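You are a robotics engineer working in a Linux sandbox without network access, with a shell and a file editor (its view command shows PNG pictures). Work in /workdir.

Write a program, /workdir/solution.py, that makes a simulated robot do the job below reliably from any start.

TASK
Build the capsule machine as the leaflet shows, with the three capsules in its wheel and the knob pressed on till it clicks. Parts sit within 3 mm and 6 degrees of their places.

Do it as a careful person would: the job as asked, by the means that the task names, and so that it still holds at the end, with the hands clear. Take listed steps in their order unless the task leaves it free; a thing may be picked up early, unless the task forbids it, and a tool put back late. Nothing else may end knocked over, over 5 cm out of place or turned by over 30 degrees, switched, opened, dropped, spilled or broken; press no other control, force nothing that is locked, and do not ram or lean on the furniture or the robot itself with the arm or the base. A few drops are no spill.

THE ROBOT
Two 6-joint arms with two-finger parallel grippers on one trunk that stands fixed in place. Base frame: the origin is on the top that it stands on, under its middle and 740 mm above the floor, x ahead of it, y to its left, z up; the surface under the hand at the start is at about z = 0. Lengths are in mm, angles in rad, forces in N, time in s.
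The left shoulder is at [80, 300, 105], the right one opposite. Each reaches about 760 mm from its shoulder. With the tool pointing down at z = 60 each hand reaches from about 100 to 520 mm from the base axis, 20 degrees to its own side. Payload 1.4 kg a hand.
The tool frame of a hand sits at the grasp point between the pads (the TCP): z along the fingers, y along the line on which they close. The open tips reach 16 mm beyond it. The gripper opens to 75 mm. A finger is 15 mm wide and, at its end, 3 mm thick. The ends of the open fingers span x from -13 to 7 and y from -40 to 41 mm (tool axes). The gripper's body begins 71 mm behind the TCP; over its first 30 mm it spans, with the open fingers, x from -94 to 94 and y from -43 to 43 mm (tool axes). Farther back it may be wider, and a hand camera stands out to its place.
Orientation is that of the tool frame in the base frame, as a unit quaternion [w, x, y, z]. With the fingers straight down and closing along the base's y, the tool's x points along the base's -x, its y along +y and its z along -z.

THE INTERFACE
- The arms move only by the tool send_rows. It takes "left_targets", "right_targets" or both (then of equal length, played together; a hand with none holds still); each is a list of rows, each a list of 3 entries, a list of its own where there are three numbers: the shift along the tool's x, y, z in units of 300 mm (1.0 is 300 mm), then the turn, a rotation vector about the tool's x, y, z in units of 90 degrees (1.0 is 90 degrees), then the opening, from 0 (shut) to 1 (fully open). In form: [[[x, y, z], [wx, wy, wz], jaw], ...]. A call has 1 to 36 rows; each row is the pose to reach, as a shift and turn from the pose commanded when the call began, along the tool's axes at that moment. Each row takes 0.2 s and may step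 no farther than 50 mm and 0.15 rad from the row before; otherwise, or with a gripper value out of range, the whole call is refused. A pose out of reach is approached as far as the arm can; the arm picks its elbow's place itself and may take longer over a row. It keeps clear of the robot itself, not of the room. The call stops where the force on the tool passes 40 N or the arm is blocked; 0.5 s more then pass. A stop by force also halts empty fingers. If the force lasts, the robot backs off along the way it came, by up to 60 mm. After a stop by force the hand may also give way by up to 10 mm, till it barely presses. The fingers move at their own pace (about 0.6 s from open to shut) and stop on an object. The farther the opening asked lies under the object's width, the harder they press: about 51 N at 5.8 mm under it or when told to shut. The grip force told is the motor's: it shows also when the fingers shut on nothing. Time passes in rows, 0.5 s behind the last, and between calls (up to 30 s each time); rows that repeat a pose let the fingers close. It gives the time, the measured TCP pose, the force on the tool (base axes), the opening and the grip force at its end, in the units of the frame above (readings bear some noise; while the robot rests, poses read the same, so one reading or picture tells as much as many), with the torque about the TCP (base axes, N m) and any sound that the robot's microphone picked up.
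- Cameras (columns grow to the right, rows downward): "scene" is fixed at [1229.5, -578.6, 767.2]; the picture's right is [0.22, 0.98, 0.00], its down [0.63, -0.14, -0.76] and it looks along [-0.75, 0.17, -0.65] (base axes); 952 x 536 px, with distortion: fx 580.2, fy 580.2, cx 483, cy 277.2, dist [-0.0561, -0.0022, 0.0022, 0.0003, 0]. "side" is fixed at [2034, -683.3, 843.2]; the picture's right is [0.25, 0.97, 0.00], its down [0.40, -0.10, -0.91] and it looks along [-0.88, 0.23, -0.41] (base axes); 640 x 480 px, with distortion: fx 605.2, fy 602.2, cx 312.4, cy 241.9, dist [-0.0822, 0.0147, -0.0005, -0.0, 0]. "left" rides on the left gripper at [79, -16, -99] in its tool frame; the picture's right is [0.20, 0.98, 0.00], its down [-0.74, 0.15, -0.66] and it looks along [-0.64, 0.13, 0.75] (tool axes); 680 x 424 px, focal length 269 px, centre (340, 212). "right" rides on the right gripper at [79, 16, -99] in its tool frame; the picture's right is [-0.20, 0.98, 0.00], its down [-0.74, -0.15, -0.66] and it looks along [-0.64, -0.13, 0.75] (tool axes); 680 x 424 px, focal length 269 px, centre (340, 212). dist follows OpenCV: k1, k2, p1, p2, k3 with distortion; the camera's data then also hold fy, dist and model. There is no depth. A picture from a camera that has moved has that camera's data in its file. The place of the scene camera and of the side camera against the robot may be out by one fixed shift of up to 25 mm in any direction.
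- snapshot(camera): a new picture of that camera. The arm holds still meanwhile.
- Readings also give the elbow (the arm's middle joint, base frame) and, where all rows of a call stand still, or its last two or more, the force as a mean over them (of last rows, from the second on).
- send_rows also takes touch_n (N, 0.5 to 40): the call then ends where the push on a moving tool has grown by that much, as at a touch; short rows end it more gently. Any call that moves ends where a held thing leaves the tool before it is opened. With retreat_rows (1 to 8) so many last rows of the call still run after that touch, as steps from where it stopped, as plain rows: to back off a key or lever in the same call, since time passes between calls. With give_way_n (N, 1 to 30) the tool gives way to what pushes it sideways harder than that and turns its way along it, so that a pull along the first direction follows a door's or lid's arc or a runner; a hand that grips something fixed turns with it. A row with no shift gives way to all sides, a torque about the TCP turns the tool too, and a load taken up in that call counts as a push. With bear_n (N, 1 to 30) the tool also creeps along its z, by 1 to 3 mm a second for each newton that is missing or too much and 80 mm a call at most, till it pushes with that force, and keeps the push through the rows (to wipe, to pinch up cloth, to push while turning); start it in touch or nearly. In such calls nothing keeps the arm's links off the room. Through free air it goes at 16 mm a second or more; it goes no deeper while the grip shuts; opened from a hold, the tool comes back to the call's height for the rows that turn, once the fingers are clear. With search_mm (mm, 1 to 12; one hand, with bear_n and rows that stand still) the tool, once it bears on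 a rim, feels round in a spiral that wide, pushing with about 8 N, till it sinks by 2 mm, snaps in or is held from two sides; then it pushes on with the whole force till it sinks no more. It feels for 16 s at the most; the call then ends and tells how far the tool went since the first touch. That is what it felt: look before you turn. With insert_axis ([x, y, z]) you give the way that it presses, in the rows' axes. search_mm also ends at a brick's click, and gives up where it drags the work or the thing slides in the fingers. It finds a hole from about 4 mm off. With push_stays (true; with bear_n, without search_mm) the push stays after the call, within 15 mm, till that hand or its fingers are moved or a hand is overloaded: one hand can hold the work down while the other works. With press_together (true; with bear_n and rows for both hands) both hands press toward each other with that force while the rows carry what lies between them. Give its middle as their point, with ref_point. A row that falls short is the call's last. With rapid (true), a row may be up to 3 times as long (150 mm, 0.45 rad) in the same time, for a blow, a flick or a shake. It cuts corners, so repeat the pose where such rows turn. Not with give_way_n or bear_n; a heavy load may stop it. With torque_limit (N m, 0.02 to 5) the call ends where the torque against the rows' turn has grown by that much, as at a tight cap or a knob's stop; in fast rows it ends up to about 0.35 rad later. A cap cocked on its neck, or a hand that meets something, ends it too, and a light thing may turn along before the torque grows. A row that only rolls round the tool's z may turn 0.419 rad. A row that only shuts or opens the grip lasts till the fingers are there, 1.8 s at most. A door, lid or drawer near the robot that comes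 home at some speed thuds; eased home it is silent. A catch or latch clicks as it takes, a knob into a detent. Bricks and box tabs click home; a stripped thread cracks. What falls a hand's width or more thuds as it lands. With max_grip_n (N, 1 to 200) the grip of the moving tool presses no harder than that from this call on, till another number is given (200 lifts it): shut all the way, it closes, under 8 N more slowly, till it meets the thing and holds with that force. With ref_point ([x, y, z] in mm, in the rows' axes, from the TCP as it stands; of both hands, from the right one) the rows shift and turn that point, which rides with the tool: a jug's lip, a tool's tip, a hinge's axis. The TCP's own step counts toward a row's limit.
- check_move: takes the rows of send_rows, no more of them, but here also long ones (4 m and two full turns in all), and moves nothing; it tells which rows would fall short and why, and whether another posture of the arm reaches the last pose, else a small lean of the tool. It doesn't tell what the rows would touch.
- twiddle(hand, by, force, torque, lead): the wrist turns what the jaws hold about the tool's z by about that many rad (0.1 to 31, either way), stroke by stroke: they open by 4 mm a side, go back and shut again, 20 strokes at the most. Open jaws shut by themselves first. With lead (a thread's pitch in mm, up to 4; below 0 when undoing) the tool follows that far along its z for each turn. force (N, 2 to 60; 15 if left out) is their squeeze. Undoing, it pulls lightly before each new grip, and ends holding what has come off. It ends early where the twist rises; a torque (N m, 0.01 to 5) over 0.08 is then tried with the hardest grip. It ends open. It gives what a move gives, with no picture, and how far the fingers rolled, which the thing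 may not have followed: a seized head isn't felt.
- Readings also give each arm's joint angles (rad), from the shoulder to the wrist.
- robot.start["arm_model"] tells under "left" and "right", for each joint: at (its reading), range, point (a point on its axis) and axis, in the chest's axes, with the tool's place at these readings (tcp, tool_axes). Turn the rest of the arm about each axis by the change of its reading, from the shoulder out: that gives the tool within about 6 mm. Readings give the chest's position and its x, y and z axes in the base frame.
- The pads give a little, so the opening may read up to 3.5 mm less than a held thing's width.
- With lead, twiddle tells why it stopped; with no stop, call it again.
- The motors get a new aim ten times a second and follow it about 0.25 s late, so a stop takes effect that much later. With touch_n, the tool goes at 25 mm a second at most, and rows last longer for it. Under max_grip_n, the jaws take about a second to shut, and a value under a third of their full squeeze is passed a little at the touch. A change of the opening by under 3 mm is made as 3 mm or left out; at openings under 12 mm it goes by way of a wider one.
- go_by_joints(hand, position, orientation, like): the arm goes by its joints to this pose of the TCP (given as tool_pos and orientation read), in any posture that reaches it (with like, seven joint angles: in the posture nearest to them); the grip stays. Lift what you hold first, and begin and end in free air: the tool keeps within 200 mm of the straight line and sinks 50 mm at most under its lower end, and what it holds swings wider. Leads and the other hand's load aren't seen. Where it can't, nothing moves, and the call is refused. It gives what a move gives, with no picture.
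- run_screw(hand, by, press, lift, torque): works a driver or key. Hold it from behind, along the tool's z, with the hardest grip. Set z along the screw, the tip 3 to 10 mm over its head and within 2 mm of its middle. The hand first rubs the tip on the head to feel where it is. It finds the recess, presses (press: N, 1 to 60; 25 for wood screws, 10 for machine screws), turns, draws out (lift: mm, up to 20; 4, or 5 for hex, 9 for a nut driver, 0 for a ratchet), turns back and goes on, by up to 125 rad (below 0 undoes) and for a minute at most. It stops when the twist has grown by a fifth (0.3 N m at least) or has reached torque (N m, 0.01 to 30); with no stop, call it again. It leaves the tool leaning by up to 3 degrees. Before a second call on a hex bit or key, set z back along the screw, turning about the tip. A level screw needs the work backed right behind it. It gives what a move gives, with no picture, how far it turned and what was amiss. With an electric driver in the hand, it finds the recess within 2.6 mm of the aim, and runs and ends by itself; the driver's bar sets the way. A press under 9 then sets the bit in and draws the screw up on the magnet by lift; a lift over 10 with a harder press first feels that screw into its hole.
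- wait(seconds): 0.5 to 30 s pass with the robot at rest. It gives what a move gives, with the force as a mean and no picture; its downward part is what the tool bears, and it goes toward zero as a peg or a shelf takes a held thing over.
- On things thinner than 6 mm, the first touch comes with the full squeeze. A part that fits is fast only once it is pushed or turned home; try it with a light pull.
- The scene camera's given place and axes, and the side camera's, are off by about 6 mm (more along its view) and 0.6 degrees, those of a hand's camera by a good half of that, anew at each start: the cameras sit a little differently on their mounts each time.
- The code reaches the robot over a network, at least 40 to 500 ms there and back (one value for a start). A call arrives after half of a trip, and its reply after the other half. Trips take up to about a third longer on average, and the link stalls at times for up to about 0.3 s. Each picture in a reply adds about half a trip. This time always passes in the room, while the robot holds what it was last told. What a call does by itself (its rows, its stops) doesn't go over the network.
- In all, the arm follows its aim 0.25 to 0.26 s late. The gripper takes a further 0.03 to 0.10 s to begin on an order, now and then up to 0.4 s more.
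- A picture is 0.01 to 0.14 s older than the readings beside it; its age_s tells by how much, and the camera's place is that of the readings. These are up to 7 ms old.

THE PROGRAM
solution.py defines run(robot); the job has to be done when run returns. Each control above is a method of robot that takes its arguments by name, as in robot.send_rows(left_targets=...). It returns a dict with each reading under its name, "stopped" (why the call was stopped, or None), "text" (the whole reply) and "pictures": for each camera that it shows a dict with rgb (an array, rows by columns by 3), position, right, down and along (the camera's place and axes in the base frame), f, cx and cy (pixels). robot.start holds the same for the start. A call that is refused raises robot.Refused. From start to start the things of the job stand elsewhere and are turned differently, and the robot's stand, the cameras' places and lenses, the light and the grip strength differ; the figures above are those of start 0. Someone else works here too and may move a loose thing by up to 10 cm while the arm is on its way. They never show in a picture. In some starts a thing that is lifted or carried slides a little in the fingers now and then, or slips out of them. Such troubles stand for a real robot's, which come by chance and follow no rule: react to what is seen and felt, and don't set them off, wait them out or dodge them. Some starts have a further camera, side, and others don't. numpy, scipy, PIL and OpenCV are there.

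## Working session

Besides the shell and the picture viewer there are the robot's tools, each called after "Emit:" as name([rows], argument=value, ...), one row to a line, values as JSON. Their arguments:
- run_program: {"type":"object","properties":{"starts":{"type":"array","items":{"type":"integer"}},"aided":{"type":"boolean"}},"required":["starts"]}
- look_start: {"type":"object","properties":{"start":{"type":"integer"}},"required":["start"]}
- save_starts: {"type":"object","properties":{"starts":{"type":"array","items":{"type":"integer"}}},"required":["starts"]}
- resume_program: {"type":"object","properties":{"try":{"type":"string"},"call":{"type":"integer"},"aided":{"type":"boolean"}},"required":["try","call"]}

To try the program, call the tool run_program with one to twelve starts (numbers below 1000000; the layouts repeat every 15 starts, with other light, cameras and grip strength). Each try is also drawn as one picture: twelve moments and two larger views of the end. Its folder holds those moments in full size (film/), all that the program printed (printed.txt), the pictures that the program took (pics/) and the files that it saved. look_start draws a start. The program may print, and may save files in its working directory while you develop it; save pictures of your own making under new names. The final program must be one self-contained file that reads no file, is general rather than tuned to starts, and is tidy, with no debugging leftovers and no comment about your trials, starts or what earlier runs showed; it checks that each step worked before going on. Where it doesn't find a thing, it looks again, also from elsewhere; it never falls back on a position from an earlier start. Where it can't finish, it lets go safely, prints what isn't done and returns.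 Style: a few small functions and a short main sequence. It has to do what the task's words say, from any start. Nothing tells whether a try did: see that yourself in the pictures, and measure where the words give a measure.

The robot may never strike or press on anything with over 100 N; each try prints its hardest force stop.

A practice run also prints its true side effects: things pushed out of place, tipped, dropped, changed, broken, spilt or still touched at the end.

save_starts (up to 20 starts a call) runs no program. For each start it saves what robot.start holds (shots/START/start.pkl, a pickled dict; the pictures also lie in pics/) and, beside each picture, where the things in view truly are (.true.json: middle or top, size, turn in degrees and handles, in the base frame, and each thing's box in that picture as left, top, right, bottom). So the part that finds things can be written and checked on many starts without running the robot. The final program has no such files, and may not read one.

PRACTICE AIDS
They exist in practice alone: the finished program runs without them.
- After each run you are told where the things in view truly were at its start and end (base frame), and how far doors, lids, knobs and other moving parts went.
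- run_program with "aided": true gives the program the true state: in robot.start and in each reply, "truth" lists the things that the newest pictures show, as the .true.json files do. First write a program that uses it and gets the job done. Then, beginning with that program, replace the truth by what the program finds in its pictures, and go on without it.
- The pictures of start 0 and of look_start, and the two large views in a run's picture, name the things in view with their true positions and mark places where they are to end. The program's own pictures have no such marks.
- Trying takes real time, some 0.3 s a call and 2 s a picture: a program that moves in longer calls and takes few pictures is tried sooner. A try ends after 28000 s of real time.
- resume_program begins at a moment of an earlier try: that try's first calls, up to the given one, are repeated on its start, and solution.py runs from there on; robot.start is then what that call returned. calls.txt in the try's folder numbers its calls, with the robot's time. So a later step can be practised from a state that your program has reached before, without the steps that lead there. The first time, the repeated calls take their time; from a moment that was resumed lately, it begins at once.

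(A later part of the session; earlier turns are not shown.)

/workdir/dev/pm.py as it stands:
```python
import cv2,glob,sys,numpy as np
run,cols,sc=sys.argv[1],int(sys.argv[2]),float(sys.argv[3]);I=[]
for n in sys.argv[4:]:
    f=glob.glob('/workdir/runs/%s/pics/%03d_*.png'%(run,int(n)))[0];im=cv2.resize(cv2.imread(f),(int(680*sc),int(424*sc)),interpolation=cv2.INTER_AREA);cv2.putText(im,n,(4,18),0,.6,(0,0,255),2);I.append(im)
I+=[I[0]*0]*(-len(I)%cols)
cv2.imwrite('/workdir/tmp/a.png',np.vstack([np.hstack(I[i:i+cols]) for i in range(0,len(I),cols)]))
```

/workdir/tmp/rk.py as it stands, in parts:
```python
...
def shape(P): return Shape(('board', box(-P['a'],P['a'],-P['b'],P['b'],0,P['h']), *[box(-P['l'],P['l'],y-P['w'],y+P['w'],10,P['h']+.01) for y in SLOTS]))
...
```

```bash
cd /workdir && cat tmp/check.py | head -60; cat tmp/ends.py; timeout 60 python tmp/ends.py 070 282 283 284 286 287 289 290 291 292 293 326
```

```text
import numpy as np
# housing, ramp, cup, deck, wheel, 3 capsules, then post, pane alternating (x y z yaw)
D={272:"386 -255 54 133;397 -246 30 133;443 -204 20 133;364 -276 86 133;365 -277 139 43;339 -299 95 0;342 -250 95 0;389 -300 95 0;368 -180 127 133;414 -230 122 133;460 -279 127 133;410 -325 122 -137;268 -272 127 132;319 -226 122 -137;360 -372 127 44;314 -322 122 133",
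274:"405 -261 54 136;415 -251 30 136;459 -207 20 136;384 -283 86 136;385 -283 139 -44;352 -266 96 0;360 -307 95 0;415 -300 95 0;386 -379 127 47;433 -330 122 -135;481 -282 127 -44;433 -234 122 136;288 -284 127 46;336 -236 122 -134;383 -187 127 136;337 -332 122 136",
267:"323 -308 54 129;334 -300 30 129;383 -261 20 129;299 -328 86 129;300 -328 139 39;273 -349 95 0;328 -352 96 0;278 -300 95 0;310 -232 127 130;257 -275 122 -141;204 -317 127 39;342 -380 122 -141;289 -423 127 38;247 -370 122 -51;395 -338 127 -51;353 -285 122 -51",
268:"419 -234 54 125;430 -225 30 125;482 -190 20 125;395 -251 86 125;395 -252 139 125;368 -271 95 0;375 -224 95 0;407 -284 96 0;378 -346 127 35;434 -306 122 -145;300 -234 127 122;356 -196 122 -145;489 -267 127 125;450 -212 122 125;411 -156 127 35;339 -291 122 125",
269:"375 -269 54 146;382 -257 30 146;418 -205 20 146;359 -294 86 146;360 -294 139 -125;341 -321 95 0;331 -275 95 0;386 -313 95 0;453 -275 127 56;302 -255 122 -124;264 -312 127 56;397 -237 122 146;378 -388 127 56;415 -331 122 56;340 -199 127 146;321 -351 122 -34",
270:"387 -268 54 128;399 -260 30 128;448 -221 20 128;363 -287 86 128;363 -287 139 -52;337 -313 94 0;343 -260 95 0;384 -312 95 0;375 -191 127 128;417 -244 122 128;353 -382 127 -52;311 -330 122 129;269 -276 127 38;322 -234 122 -142;460 -298 127 129;407 -340 122 -141",
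271:"354 -309 54 -48;344 -318 30 -48;297 -360 20 -48;377 -290 86 -48;377 -291 139 -49;360 -258 94 0;396 -319 95 0;397 -260 95 0;281 -284 127 132;422 -341 122 -138;382 -193 127 42;428 -245 122 132;372 -386 127 42;331 -239 122 -139;473 -295 127 132;326 -335 122 132",
275:"410 -244 54 129;421 -235 30 129;470 -197 20 129;386 -263 86 129;386 -264 139 129;405 -289 95 0;360 -284 95 0;364 -238 95 0;377 -359 127 -49;429 -316 122 -141;396 -168 127 129;344 -211 122 -141;291 -254 127 129;334 -306 122 129;482 -273 127 129;440 -221 122 -51",
278:"304 -184 54 130;315 -176 30 130;363 -135 20 130;281 -204 86 130;282 -204 139 130;261 -176 95 0;253 -226 95 0;303 -229 95 0;377 -212 127 130;334 -160 122 130;185 -194 127 131;229 -247 122 -51;290 -107 127 131;238 -151 122 39;272 -299 127 129;324 -256 122 40",
279:"308 -291 54 133;318 -282 30 133;364 -239 20 134;286 -312 86 133;286 -312 139 134;261 -335 95 0;262 -288 95 0;308 -337 95 0;190 -309 127 -47;236 -359 122 -47;283 -408 127 43;336 -266 122 133;382 -315 127 -47;240 -263 122 43;289 -216 127 43;333 -361 122 43"}
W=lambda a,p:abs((a+p/2)%p-p/2)
for s,t in D.items():
    A=np.array([[float(v) for v in r.split()] for r in t.split(';')]);a=np.radians(A[0,3])
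    R=np.array([[np.cos(a),-np.sin(a)],[np.sin(a),np.cos(a)]]);L=(A[:,:2]-A[0,:2])@R-[0,30];y=A[:,3]-A[0,3]
    def e(idx,places,p):
        d=np.linalg.norm(L[idx][:,None]-np.array(places),axis=2);assert len(set(d.argmin(1)))==len(idx)
        return '%.1fmm/%d°'%(d.min(1).max(),W(y[idx],p).max() if p else 0)
    print(s,'ramp',e([1],[(0,-44.7)],360),'cup',e([2],[(0,-107)],360),'deck',e([3],[(0,0)],360),'wheel',e([4],[(0,0)],90),
      'posts',e([8,10,12,14],[(68,68),(68,-68),(-68,68),(-68,-68)],90),'panes',e([9,11,13,15],[(68,0),(0,-68),(-68,0),(0,68)],90),
      'capsules',L[5:8].round().astype(int).tolist())
import cv2,glob,numpy as np,sys
I=[];run=sys.argv[1]
for s in sys.argv[2:]:
    fs=sorted(glob.glob('/workdir/runs/%s_start%s/pics/*_right.png'%(run,s)),key=lambda f:int(f.split('/')[-1].split('_')[0]))
    a=cv2.resize(cv2.imread(fs[-1]),(352,220));b=cv2.resize(cv2.imread(sorted(glob.glob('/workdir/runs/%s_start%s/film/*'%(run,s)))[-1]),(390,220),interpolation=cv2.INTER_AREA);cv2.putText(a,s,(4,18),0,.6,(0,0,255),2);I.append(np.hstack([a,b]))
I+=[I[0]*0]*(len(I)%2)
cv2.imwrite('/workdir/tmp/a.png',np.vstack([np.hstack(I[i:i+2]) for i in range(0,len(I),2)]))
```

View /workdir/tmp/a.png

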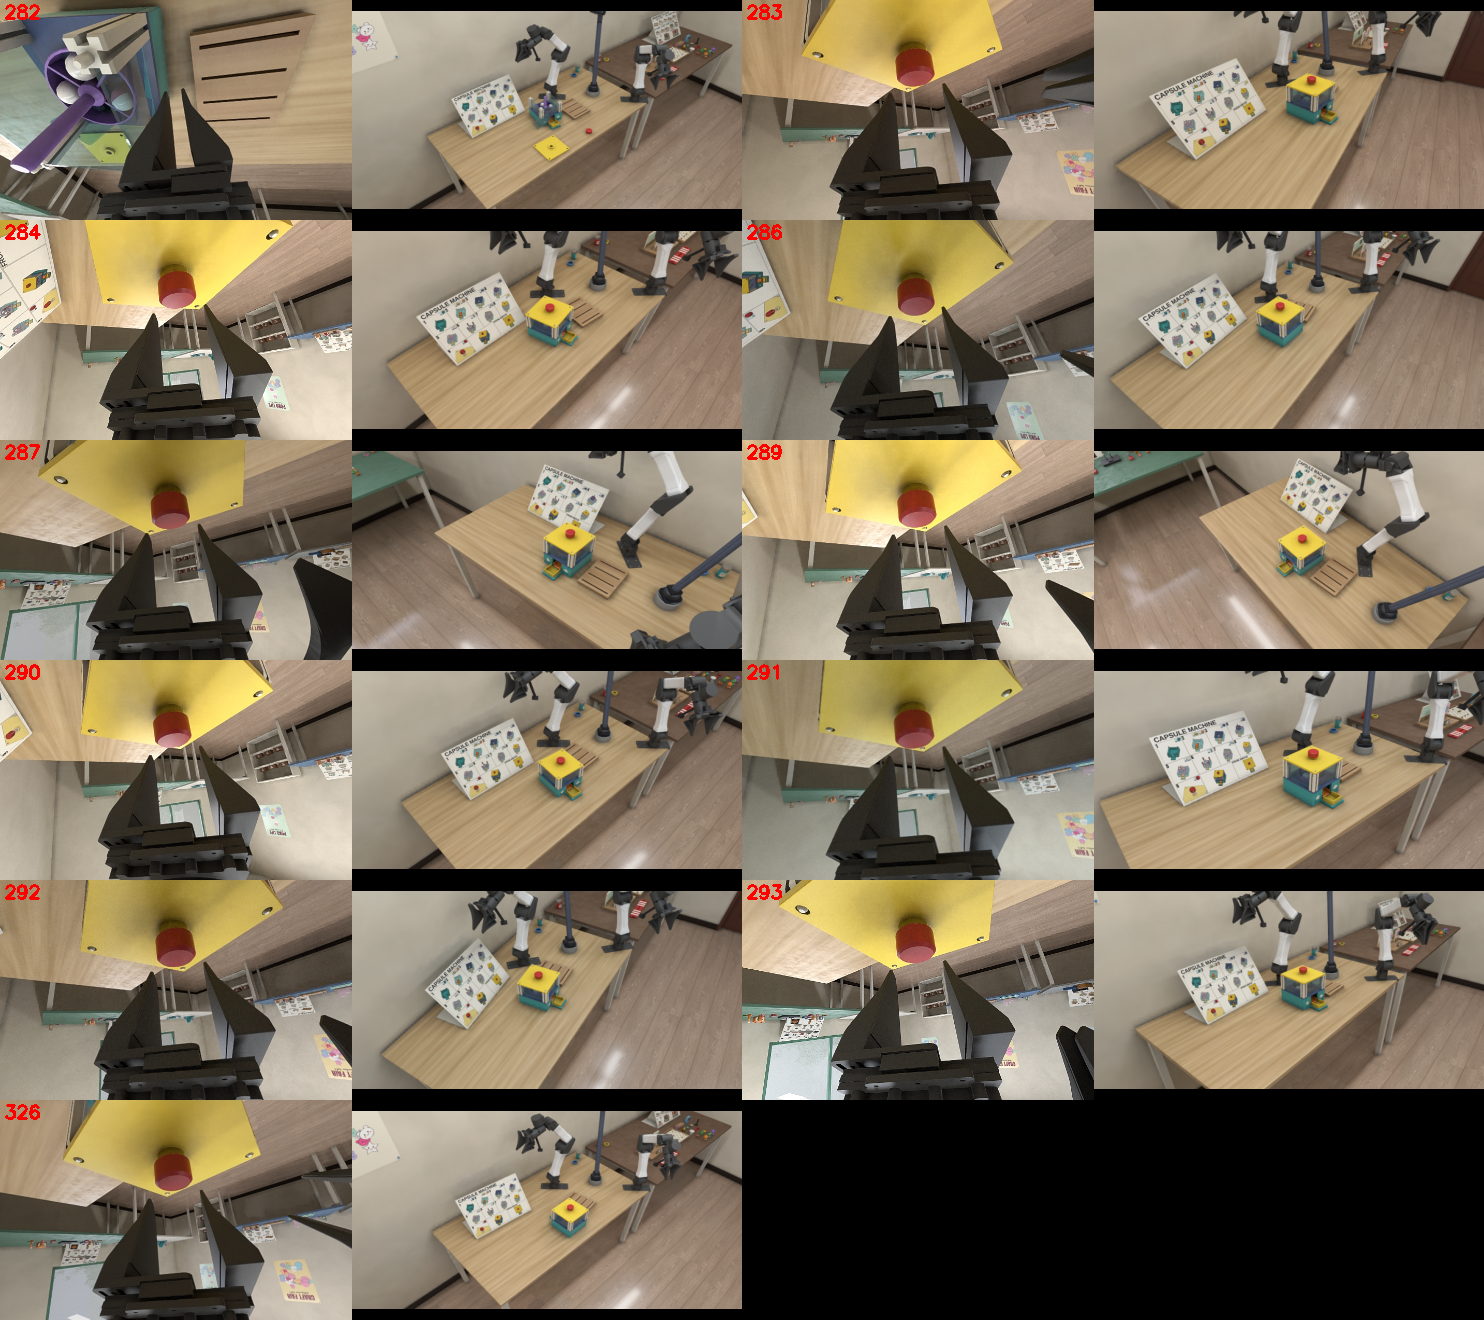

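View /workdir/runs/070_start282/film.png

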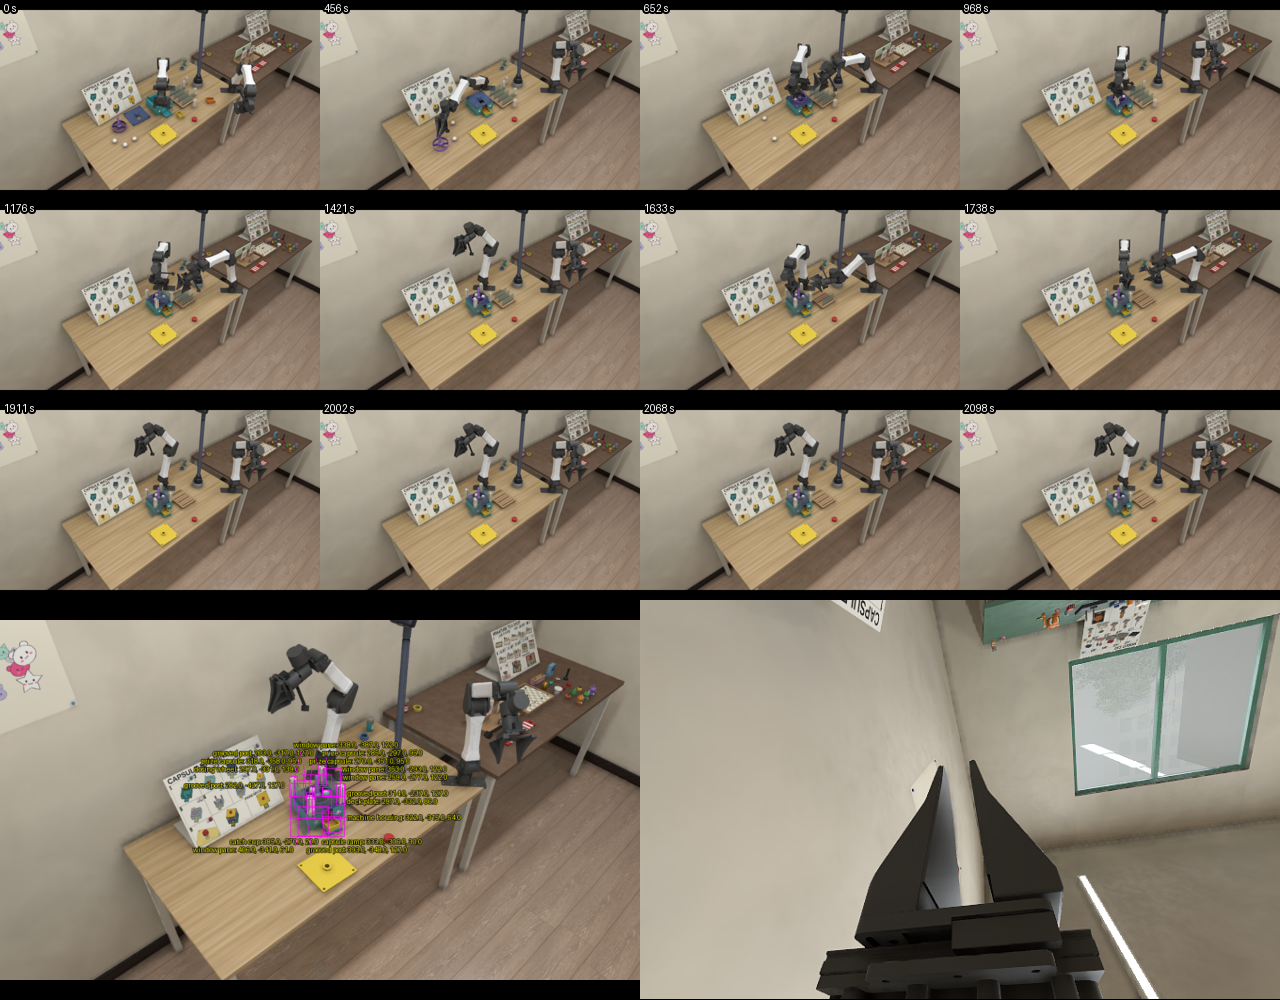

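```bash
cd /workdir && python - <<'E'
import numpy as np
# housing, ramp, cup, deck, wheel, capsules | posts | panes
D={283:"419 -234 54 125;430 -225 30 125;482 -190 20 125;395 -250 86 125;395 -250 139 126;373 -281 95 0;373 -223 95 0;412 -277 95 0;378 -346 127 35;356 -195 122 -145;300 -234 127 126;434 -306 122 -145;489 -267 127 125;450 -212 122 125;411 -156 127 -144;339 -291 122 125",
284:"375 -269 54 146;383 -257 30 146;418 -205 20 147;359 -293 86 146;359 -294 139 -124;335 -316 95 0;330 -275 95 0;388 -311 95 0;340 -199 127 146;322 -351 122 146;453 -275 127 56;397 -237 122 146;378 -388 127 56;302 -255 122 56;264 -313 127 58;415 -331 122 57",
286:"354 -309 54 -48;344 -319 30 -49;297 -360 20 -48;377 -290 86 -48;377 -290 139 -139;358 -264 95 0;399 -313 95 0;401 -268 95 0;281 -284 127 132;422 -341 122 -139;371 -385 127 -48;428 -245 122 132;382 -193 127 132;332 -238 122 -139;473 -295 127 134;326 -335 122 132",
287:"386 -255 54 133;397 -245 30 132;444 -203 20 133;364 -275 86 133;364 -276 139 42;335 -292 95 0;380 -303 95 0;341 -246 95 0;369 -179 127 133;414 -230 122 133;460 -279 127 133;410 -325 122 -138;268 -271 127 132;319 -225 122 -138;314 -322 122 132",
289:"405 -261 54 136;415 -251 30 136;459 -207 20 136;384 -283 86 136;384 -283 139 -45;358 -260 95 0;355 -302 95 0;408 -306 95 0;386 -379 127 49;433 -330 122 -135;481 -282 127 -44;432 -234 122 136;288 -284 127 46;336 -235 122 -135;383 -187 127 136;337 -332 122 136",
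290:"410 -244 54 129;421 -236 30 129;469 -196 20 129;387 -264 86 129;387 -265 139 130;359 -283 95 0;365 -236 95 0;412 -292 95 0;377 -359 127 -51;429 -316 122 -141;397 -168 127 128;343 -211 122 -141;291 -254 127 129;334 -306 122 129;482 -273 127 129;440 -221 122 -51",
291:"408 -230 54 140;417 -219 30 140;458 -172 20 140;389 -253 86 140;390 -253 139 -40;359 -233 95 0;413 -274 95 0;368 -279 95 0;381 -157 127 140;440 -297 122 -130;396 -349 127 -40;434 -201 122 140;293 -261 127 137;345 -306 122 140;485 -246 127 -41;337 -210 122 -130",
292:"383 -247 54 141;391 -236 30 141;432 -188 20 141;364 -270 86 141;364 -270 139 -38;342 -296 95 0;331 -255 96 0;390 -292 95 0;268 -280 127 51;417 -313 122 -130;354 -175 127 49;406 -218 122 141;459 -261 127 51;311 -227 122 -129;373 -366 127 51;321 -323 122 -40",
293:"304 -184 54 130;315 -175 30 129;363 -135 20 130;281 -203 86 130;281 -203 139 130;258 -177 95 0;254 -225 95 0;309 -228 96 0;377 -212 127 130;333 -160 122 130;185 -194 127 131;230 -247 122 -51;290 -107 127 128;238 -150 122 40;272 -299 127 130;325 -256 122 40",
326:"439 -226 54 -44;429 -237 30 -44;385 -282 20 -44;459 -204 86 -44;460 -204 139 46;477 -229 96 0;483 -176 95 0;435 -180 95 0;556 -202 127 136;411 -157 122 -134;363 -207 127 139;509 -251 122 -134;462 -301 127 -131;507 -155 122 136;457 -108 127 136;412 -254 122 136"}
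W=lambda a,p:abs((a+p/2)%p-p/2)
for s,t in D.items():
    A=np.array([[float(v) for v in r.split()] for r in t.split(';')]);a=np.radians(A[0,3])
    R=np.array([[np.cos(a),-np.sin(a)],[np.sin(a),np.cos(a)]]);L=(A[:,:2]-A[0,:2])@R-[0,30];y=A[:,3]-A[0,3]
    def e(idx,places,p):
        d=np.linalg.norm(L[idx][:,None]-np.array(places),axis=2);assert len(set(d.argmin(1)))==len(idx)
        return '%.1fmm/%d°'%(d.min(1).max(),W(y[idx],p).max() if p else 0)
    po=np.flatnonzero(A[:,2]==127);pa=np.flatnonzero(A[:,2]==122)
    print(s,'ramp',e([1],[(0,-44.7)],360),'cup',e([2],[(0,-107)],360),'deck',e([3],[(0,0)],360),'wheel',e([4],[(0,0)],90),
      len(po),'posts',e(po,[(68,68),(68,-68),(-68,68),(-68,-68)],90),len(pa),'panes',e(pa,[(68,0),(0,-68),(-68,0),(0,68)],90),
      'capsules',L[5:8].round().astype(int).tolist())
E
ls runs/070_start282; sed -n '1,4p' runs/070_start282/calls.txt; for s in 282 283 284 286 287 289 290 291 292 293 326; do echo $s click $(grep -ci click runs/070_start$s/calls.txt) thud $(grep -ci thud runs/070_start$s/calls.txt); done; ls runs/070_start282/pics | grep png | sort -n | tail -90 | tr '\n' ' '; cmp solution.py dev/solution_070.py && echo same
```

```text
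283 ramp 1.2mm/0° cup 0.2mm/0° deck 1.3mm/0° wheel 1.3mm/1° 4 posts 0.9mm/1° 4 panes 1.1mm/0° capsules [[-12, 35], [35, 1], [-31, 0]]
284 ramp 0.3mm/0° cup 0.2mm/1° deck 1.2mm/0° wheel 0.8mm/0° 4 posts 1.5mm/2° 4 panes 2.0mm/1° capsules [[7, 31], [34, 0], [-34, -2]]
286 ramp 0.9mm/1° cup 0.6mm/0° deck 1.3mm/0° wheel 1.3mm/1° 4 posts 1.2mm/2° 4 panes 2.0mm/1° capsules [[-31, 3], [33, 1], [1, 32]]
287 ramp 0.3mm/1° cup 1.8mm/0° deck 0.5mm/0° wheel 0.5mm/1° 3 posts 1.6mm/1° 4 panes 1.5mm/1° capsules [[8, 33], [-31, 7], [37, -3]]
289 ramp 0.6mm/0° cup 1.5mm/0° deck 0.4mm/0° wheel 0.4mm/1° 4 posts 1.3mm/3° 4 panes 0.8mm/1° capsules [[35, 2], [7, 34], [-33, 0]]
290 ramp 1.3mm/0° cup 1.0mm/0° deck 1.2mm/0° wheel 2.1mm/1° 4 posts 1.2mm/1° 4 panes 1.3mm/0° capsules [[2, 34], [35, 0], [-39, -1]]
291 ramp 0.5mm/0° cup 1.1mm/0° deck 0.3mm/0° wheel 1.3mm/0° 4 posts 1.5mm/3° 4 panes 1.6mm/0° capsules [[36, 4], [-32, 0], [-1, 33]]
292 ramp 1.3mm/0° cup 1.0mm/0° deck 0.3mm/0° wheel 0.3mm/1° 4 posts 1.2mm/2° 4 panes 1.1mm/1° capsules [[1, 34], [35, 9], [-34, 1]]
293 ramp 0.5mm/1° cup 0.5mm/0° deck 0.3mm/0° wheel 0.3mm/0° 4 posts 0.9mm/2° 4 panes 1.4mm/1° capsules [[35, 1], [1, 35], [-37, -6]]
326 ramp 0.5mm/0° cup 0.8mm/0° deck 0.9mm/0° wheel 0.4mm/0° 4 posts 1.2mm/3° 4 panes 0.9mm/0° capsules [[29, -6], [-3, 37], [-35, 0]]
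calls.txt
film
film.png
pics
printed.txt
solution.py
1 0.8 s go_by_joints
2 1.6 s go_by_joints
3 6.9 s send_rows
4 11.3 s send_rows
282 click 0 thud 0
283 click 0 thud 0
284 click 0 thud 0
286 click 0 thud 0
287 click 0 thud 0
289 click 0 thud 0
290 click 0 thud 0
291 click 0 thud 0
292 click 0 thud 0
293 click 0 thud 0
326 click 0 thud 0
1067_left.png 1083_right.png 1084_left.png 1089_right.png 1090_scene.png 1091_scene.png 1095_right.png 1097_right.png 1099_right.png 1104_right.png 1106_right.png 1108_right.png 1110_right.png 1114_right.png 1117_scene.png 1121_scene.png 1122_right.png 1123_left.png 1126_right.png 1127_left.png 1143_right.png 1144_left.png 1149_right.png 1150_scene.png 1151_scene.png 1157_right.png 1159_right.png 1162_right.png 1167_right.png 1169_right.png 1171_right.png 1177_right.png 1181_right.png 1184_scene.png 1187_scene.png 1188_right.png 1189_left.png 1193_right.png 1194_left.png 1196_right.png 1197_left.png 1211_right.png 1212_left.png 1217_right.png 1218_scene.png 1219_scene.png 1224_right.png 1226_right.png 1229_right.png 1232_right.png 1234_right.png 1236_right.png 1239_scene.png 1242_left.png 1244_left.png 1247_left.png 1253_scene.png 1254_scene.png 1257_right.png 1260_right.png 1262_right.png 1265_right.png 1268_right.png 1271_right.png 1274_scene.png 1277_left.png 1280_left.png 1282_left.png 1288_scene.png 1289_scene.png 1292_right.png 1294_right.png 1296_right.png 1299_right.png 1305_scene.png 1306_scene.png 1309_right.png 1311_right.png 1313_right.png 1316_right.png 1318_right.png 1320_right.png 1323_scene.png 1328_scene.png 1329_scene.png 1332_right.png 1334_right.png 1340_scene.png 1341_scene.png 1342_scene.png same
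```

```bash
cd /workdir && grep -n -i "click" solution.py; python dev/pm.py 070_start282 4 0.55 1188 1189 1193 1194 1196 1197 1211 1212 1217 1224 1232 1236 1244 1262 1280 1311 && cp tmp/a.png tmp/f282.png; for s in 283 287 289 292; do echo; echo $s; ls runs/070_start$s/pics | grep png | sort -n | tail -62 | sed 's/.png//;s/_right/r/;s/_left/l/;s/_scene/S/' | tr '\n' ' '; done
```

```text
1631:        self.robot, self.scene, self.clicks = robot, Scene(robot.start), 0
1642:        self.clicks += len(re.findall('heard:.*(?:snap|click)', reply['text']))
1917:        self.cameras, self.watched, self.clicks = [arm.hand], [self.body], rig.clicks
2006:        """Push harder and harder, once more after the click; tell whether it came."""
2008:            clicked = self.rig.clicks > self.clicks
2010:            if clicked or norm(self.arm.force) > 35:
2012:        return self.rig.clicks > self.clicks

283
955r 956l 961r 962S 969r 971r 973r 975r 979r 982S 985S 986r 987l 991r 992l 996r 997l 1012r 1013l 1018r 1019S 1026r 1028r 1033r 1039r 1048r 1051S 1054S 1055r 1056l 1060r 1061l 1067r 1068l 1078r 1079l 1084r 1085S 1092r 1095r 1098r 1101r 1106r 1109S 1112S 1113r 1114l 1117r 1118l 1127r 1128l 1130r 1131l 1142r 1143l 1145r 1146l 1150r 1151l 1160r 1161l 1171r 
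287
1151r 1153r 1157r 1160S 1163S 1164r 1165l 1171r 1172l 1178r 1179l 1193r 1194l 1199r 1200S 1207r 1211r 1212r 1218r 1227r 1232S 1235S 1236r 1237l 1240r 1241l 1252r 1253l 1258r 1259S 1266r 1271S 1272S 1273S 1274S 1275S 1279r 1282r 1284r 1289r 1293r 1297r 1303r 1309r 1311r 1322r 1327r 1328S 1333r 1336r 1338r 1342r 1349r 1352S 1355S 1356r 1357l 1359r 1360l 1370r 1371l 1382r 
289
979r 981r 983r 987r 991r 994S 997S 998r 999l 1001r 1002l 1004r 1005l 1019r 1020l 1025r 1026S 1033r 1036r 1038r 1040r 1044r 1047S 1050S 1051r 1052l 1054r 1055l 1059r 1060l 1062r 1063l 1074r 1075l 1080r 1081S 1088r 1094S 1095S 1098r 1100r 1101S 1105r 1109r 1111r 1114r 1118r 1121S 1124S 1125r 1126l 1130r 1131l 1140r 1141l 1143r 1144l 1147r 1148l 1159r 1160l 1170r 
292
1129r 1130S 1132r 1133S 1136r 1137S 1141r 1142S 1151r 1152S 1157r 1158S 1163r 1165r 1167r 1169r 1175r 1178S 1181S 1182r 1183l 1189r 1190l 1204r 1205l 1210r 1211S 1218r 1222r 1223r 1227r 1236r 1239S 1242S 1243r 1244l 1246r 1247l 1258r 1259l 1264r 1265S 1272r 1278S 1279S 1282r 1285r 1286S 1291r 1294r 1296r 1298r 1302r 1305S 1308S 1309r 1310l 1314r 1315l 1325r 1326l 1336r 
```

View /workdir/tmp/f282.png

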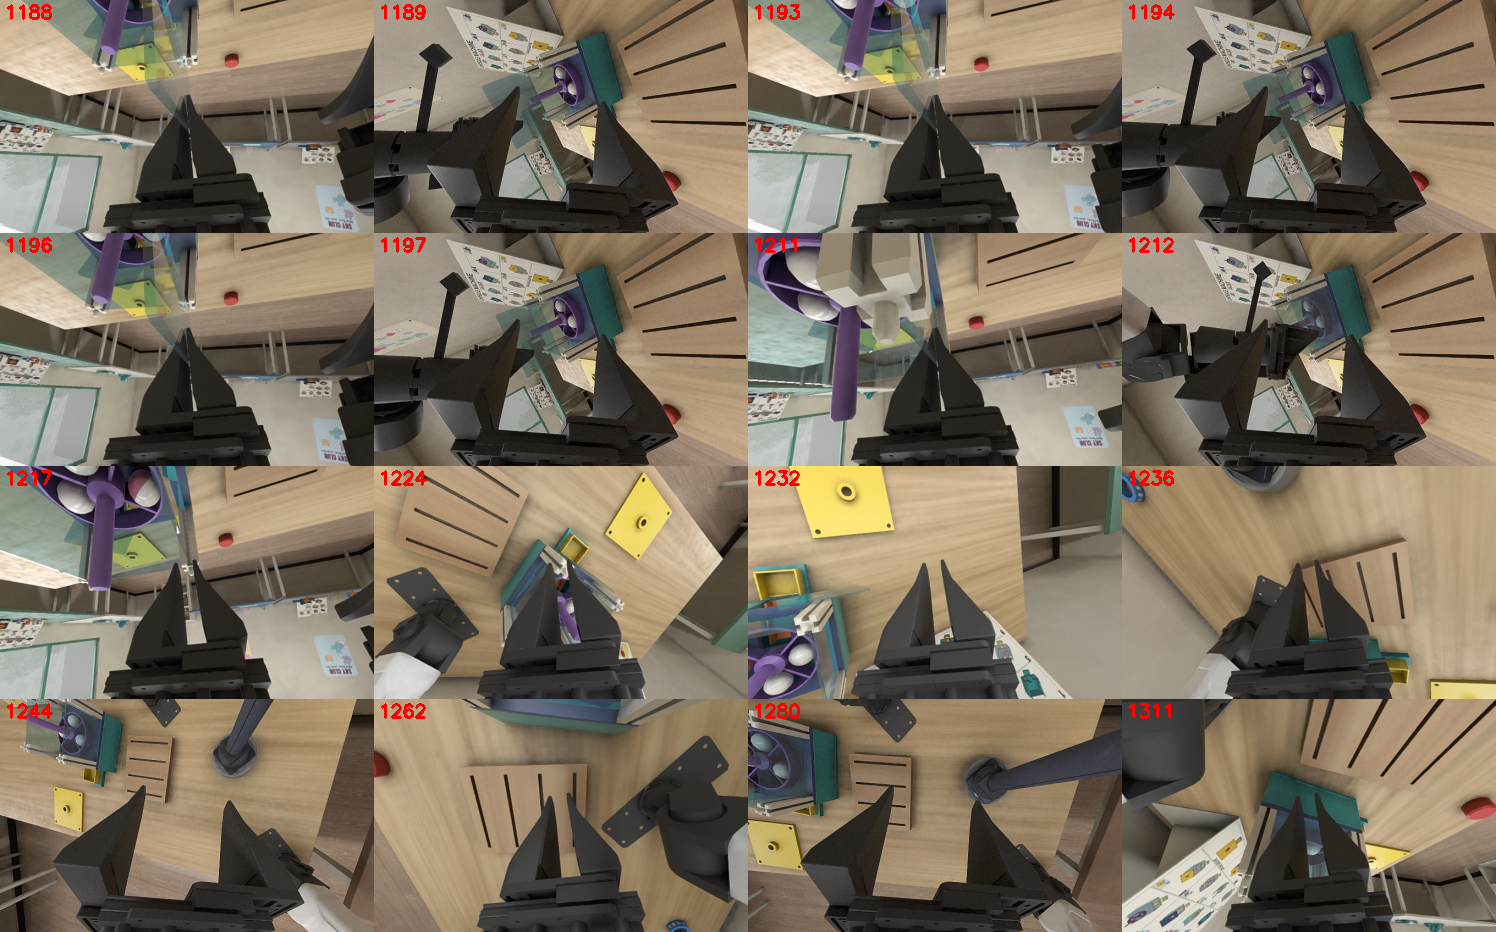

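```bash
cd /workdir && L=$(ls runs/070_start282/pics | grep png | sort -n | awk -F_ '$1>=940 && $1<=1095 && $2!="scene.png"{print $1}' | tail -48 | tr '\n' ' '); python dev/pm.py 070_start282 6 0.42 $L && cp tmp/a.png tmp/f282.png
python dev/pm.py 070_start287 6 0.42 1258 1266 1279 1311 1322 1333 1236 1237 1240 1241 1356 1357 && cp tmp/a.png tmp/k1.png; python dev/pm.py 070_start289 6 0.42 1080 1088 1098 1100 1105 1109 && cp tmp/a.png tmp/k2.png; python dev/pm.py 070_start292 6 0.42 1264 1272 1282 1285 1291 1294 && cp tmp/a.png tmp/k3.png; python - <<'E'
import cv2,numpy as np
I=[cv2.imread(f'/workdir/tmp/k{i}.png') for i in (1,2,3)]
w=I[0].shape[1]
S=[cv2.resize(cv2.imread(f'/workdir/runs/070_start{s}/pics/{n}_scene.png'),(w//3,w*536//952//3)) for s,n in ((287,1259),(289,1081),(292,1265),(287,1271),(289,1094),(292,1278))]
rows=[np.hstack(S[:3]),np.hstack(S[3:])]
cv2.imwrite('/workdir/tmp/k.png',np.vstack([i[:,:rows[0].shape[1]] for i in I]+rows))
E
```

```text
(no output)
```

View /workdir/tmp/f282.png

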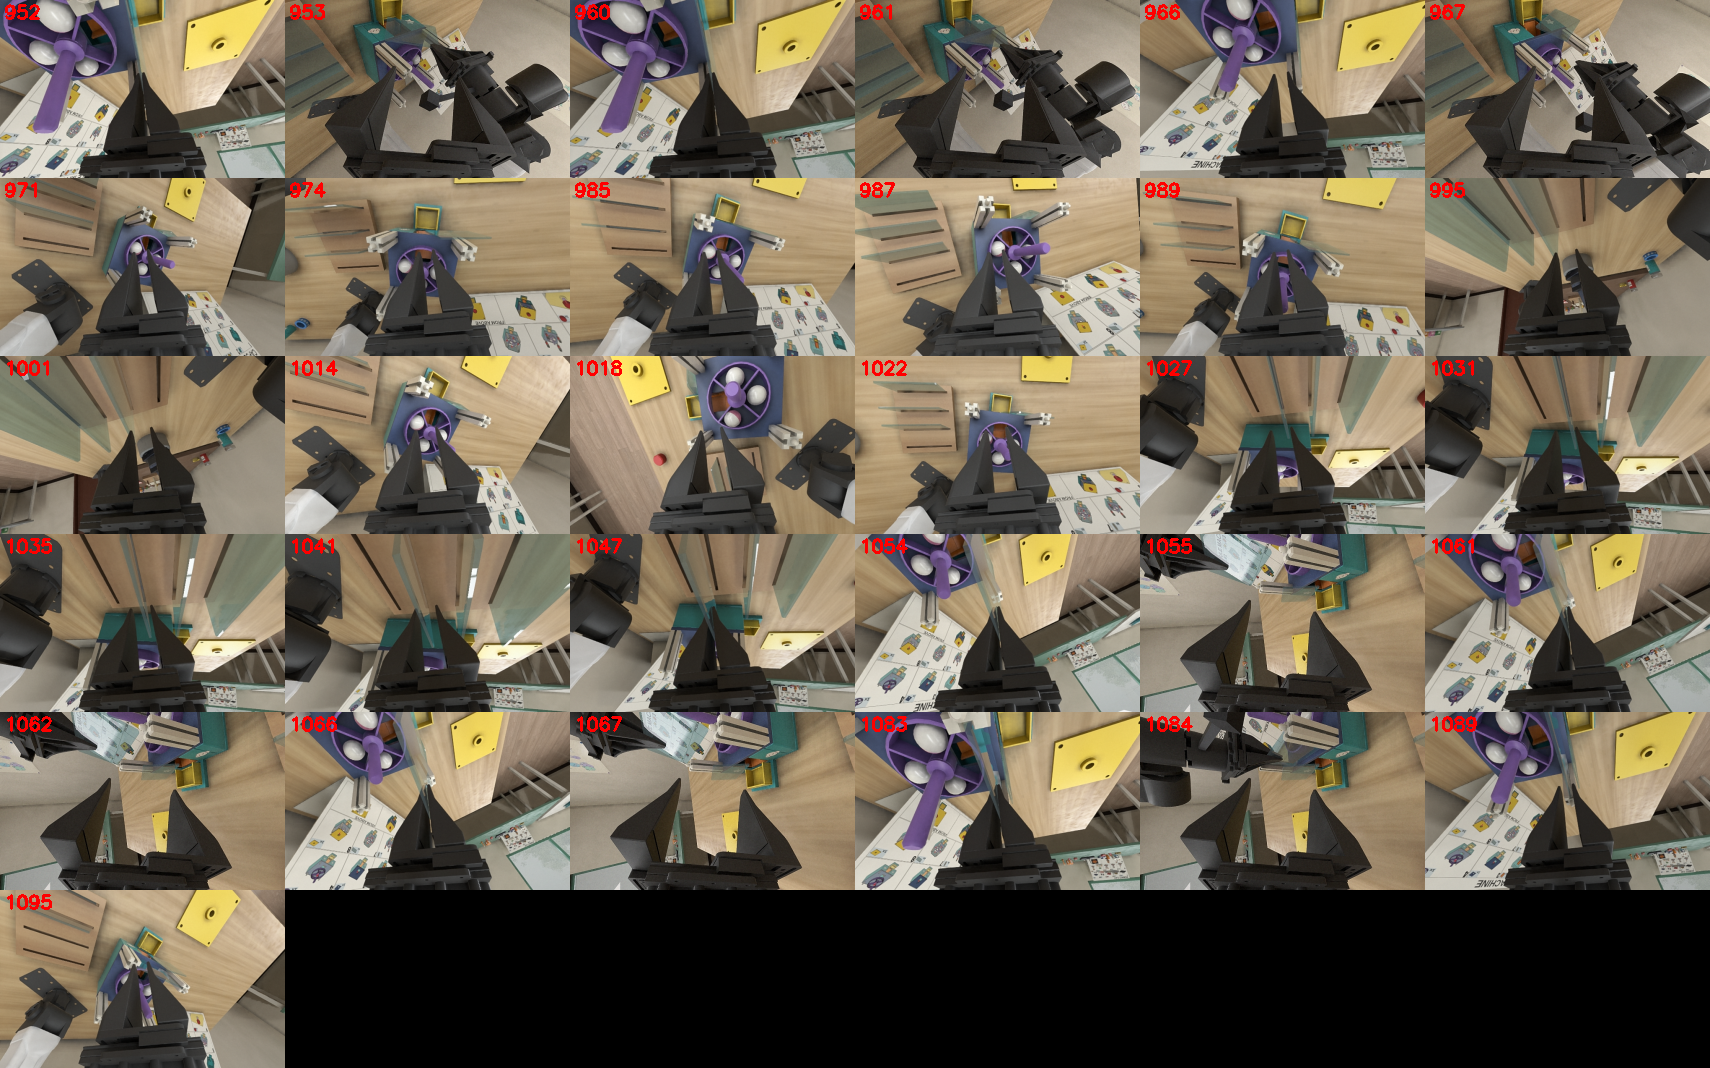

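View /workdir/tmp/k.png

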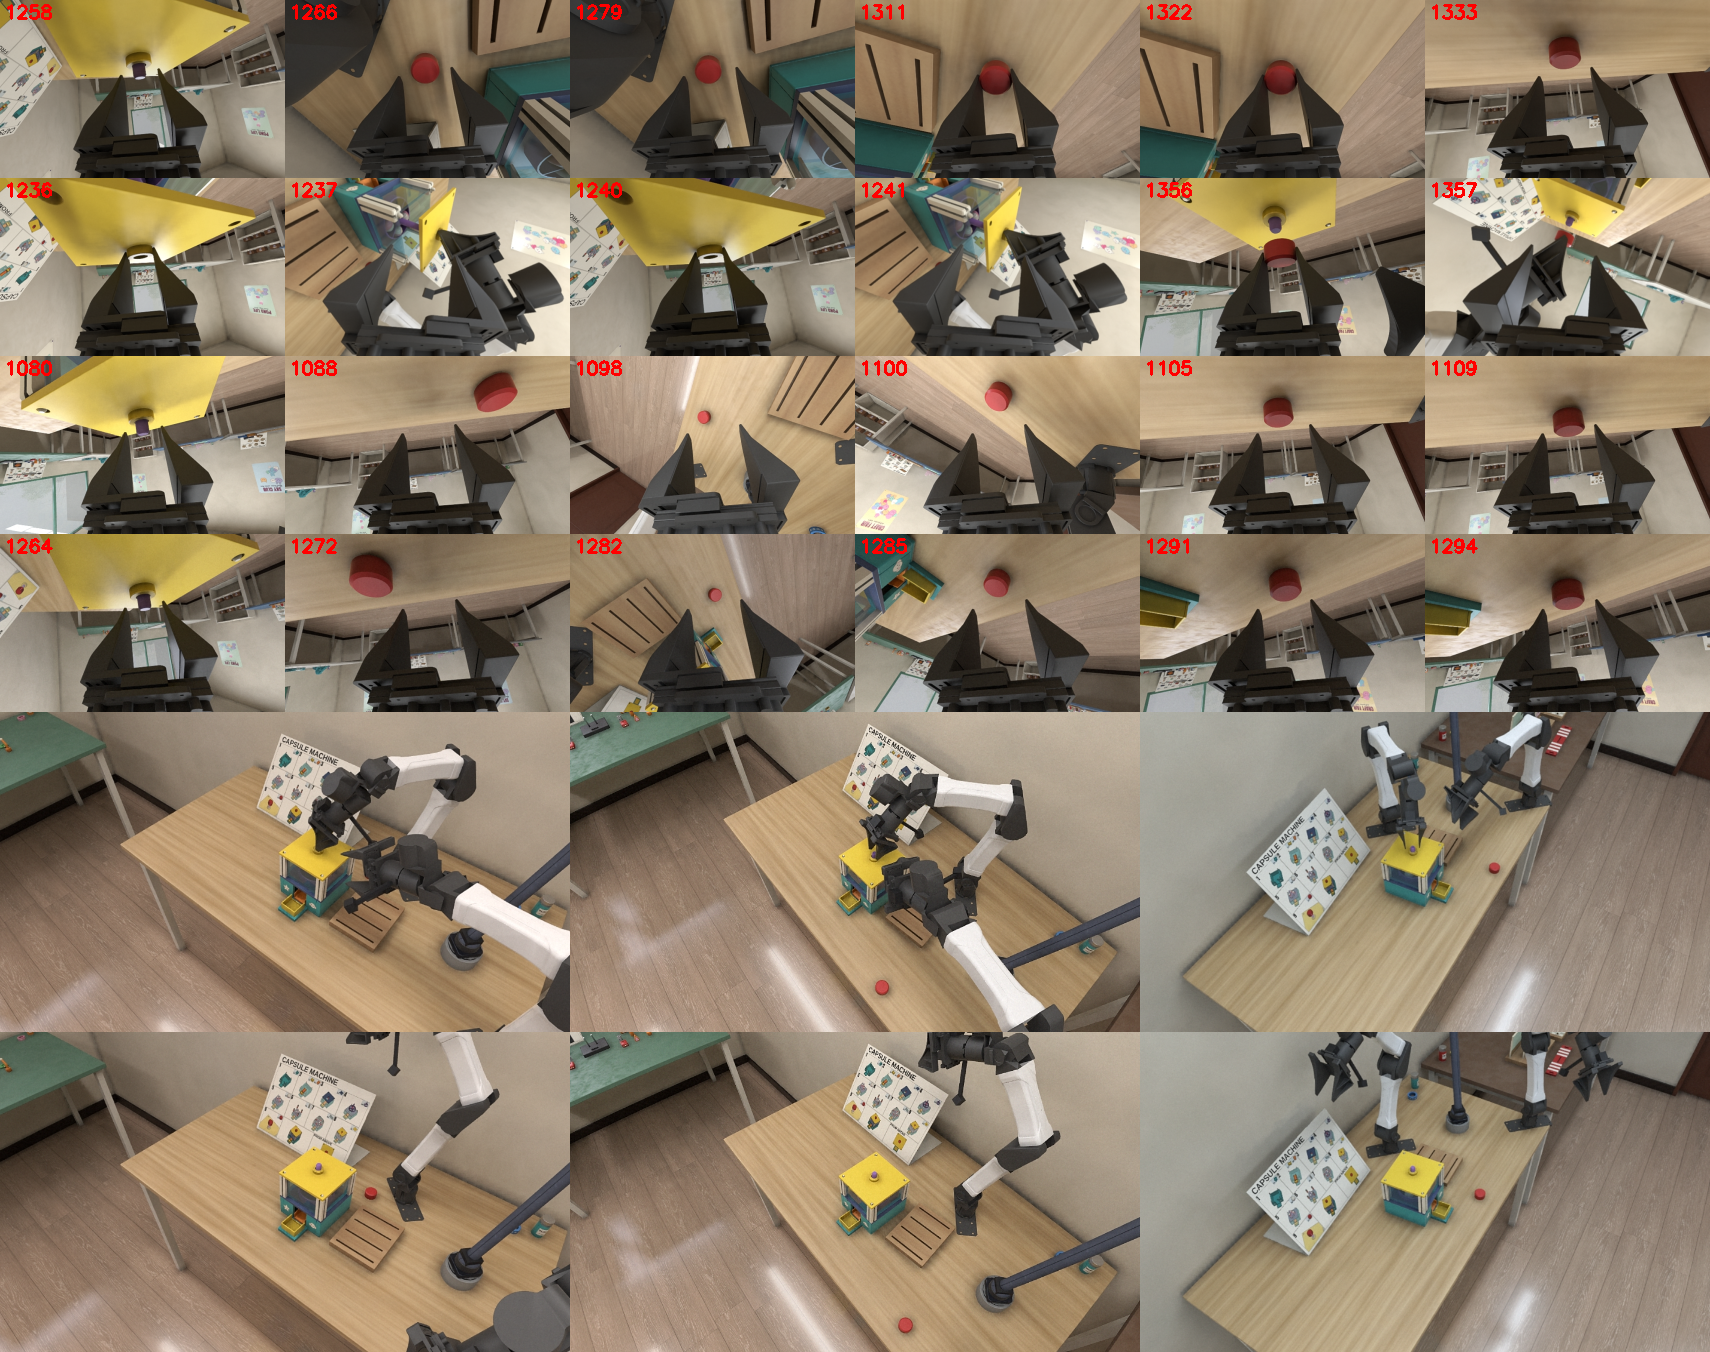

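```bash
cd /workdir && L=$(ls runs/070_start282/pics | grep png | sort -n | awk -F_ '$1<=955{print $1}' | tail -30 | tr '\n' ' '); python dev/pm.py 070_start282 5 0.5 $L && cp tmp/a.png tmp/f282.png
L=$(ls runs/070_start287/pics | grep png | sort -n | awk -F_ '$1>=1040 && $1<=1212 && $2=="right.png"{print $1}' | tail -24 | tr '\n' ' '); python dev/pm.py 070_start287 5 0.5 $L 1279 && cp tmp/a.png tmp/k.png
```

```text
(no output)
```

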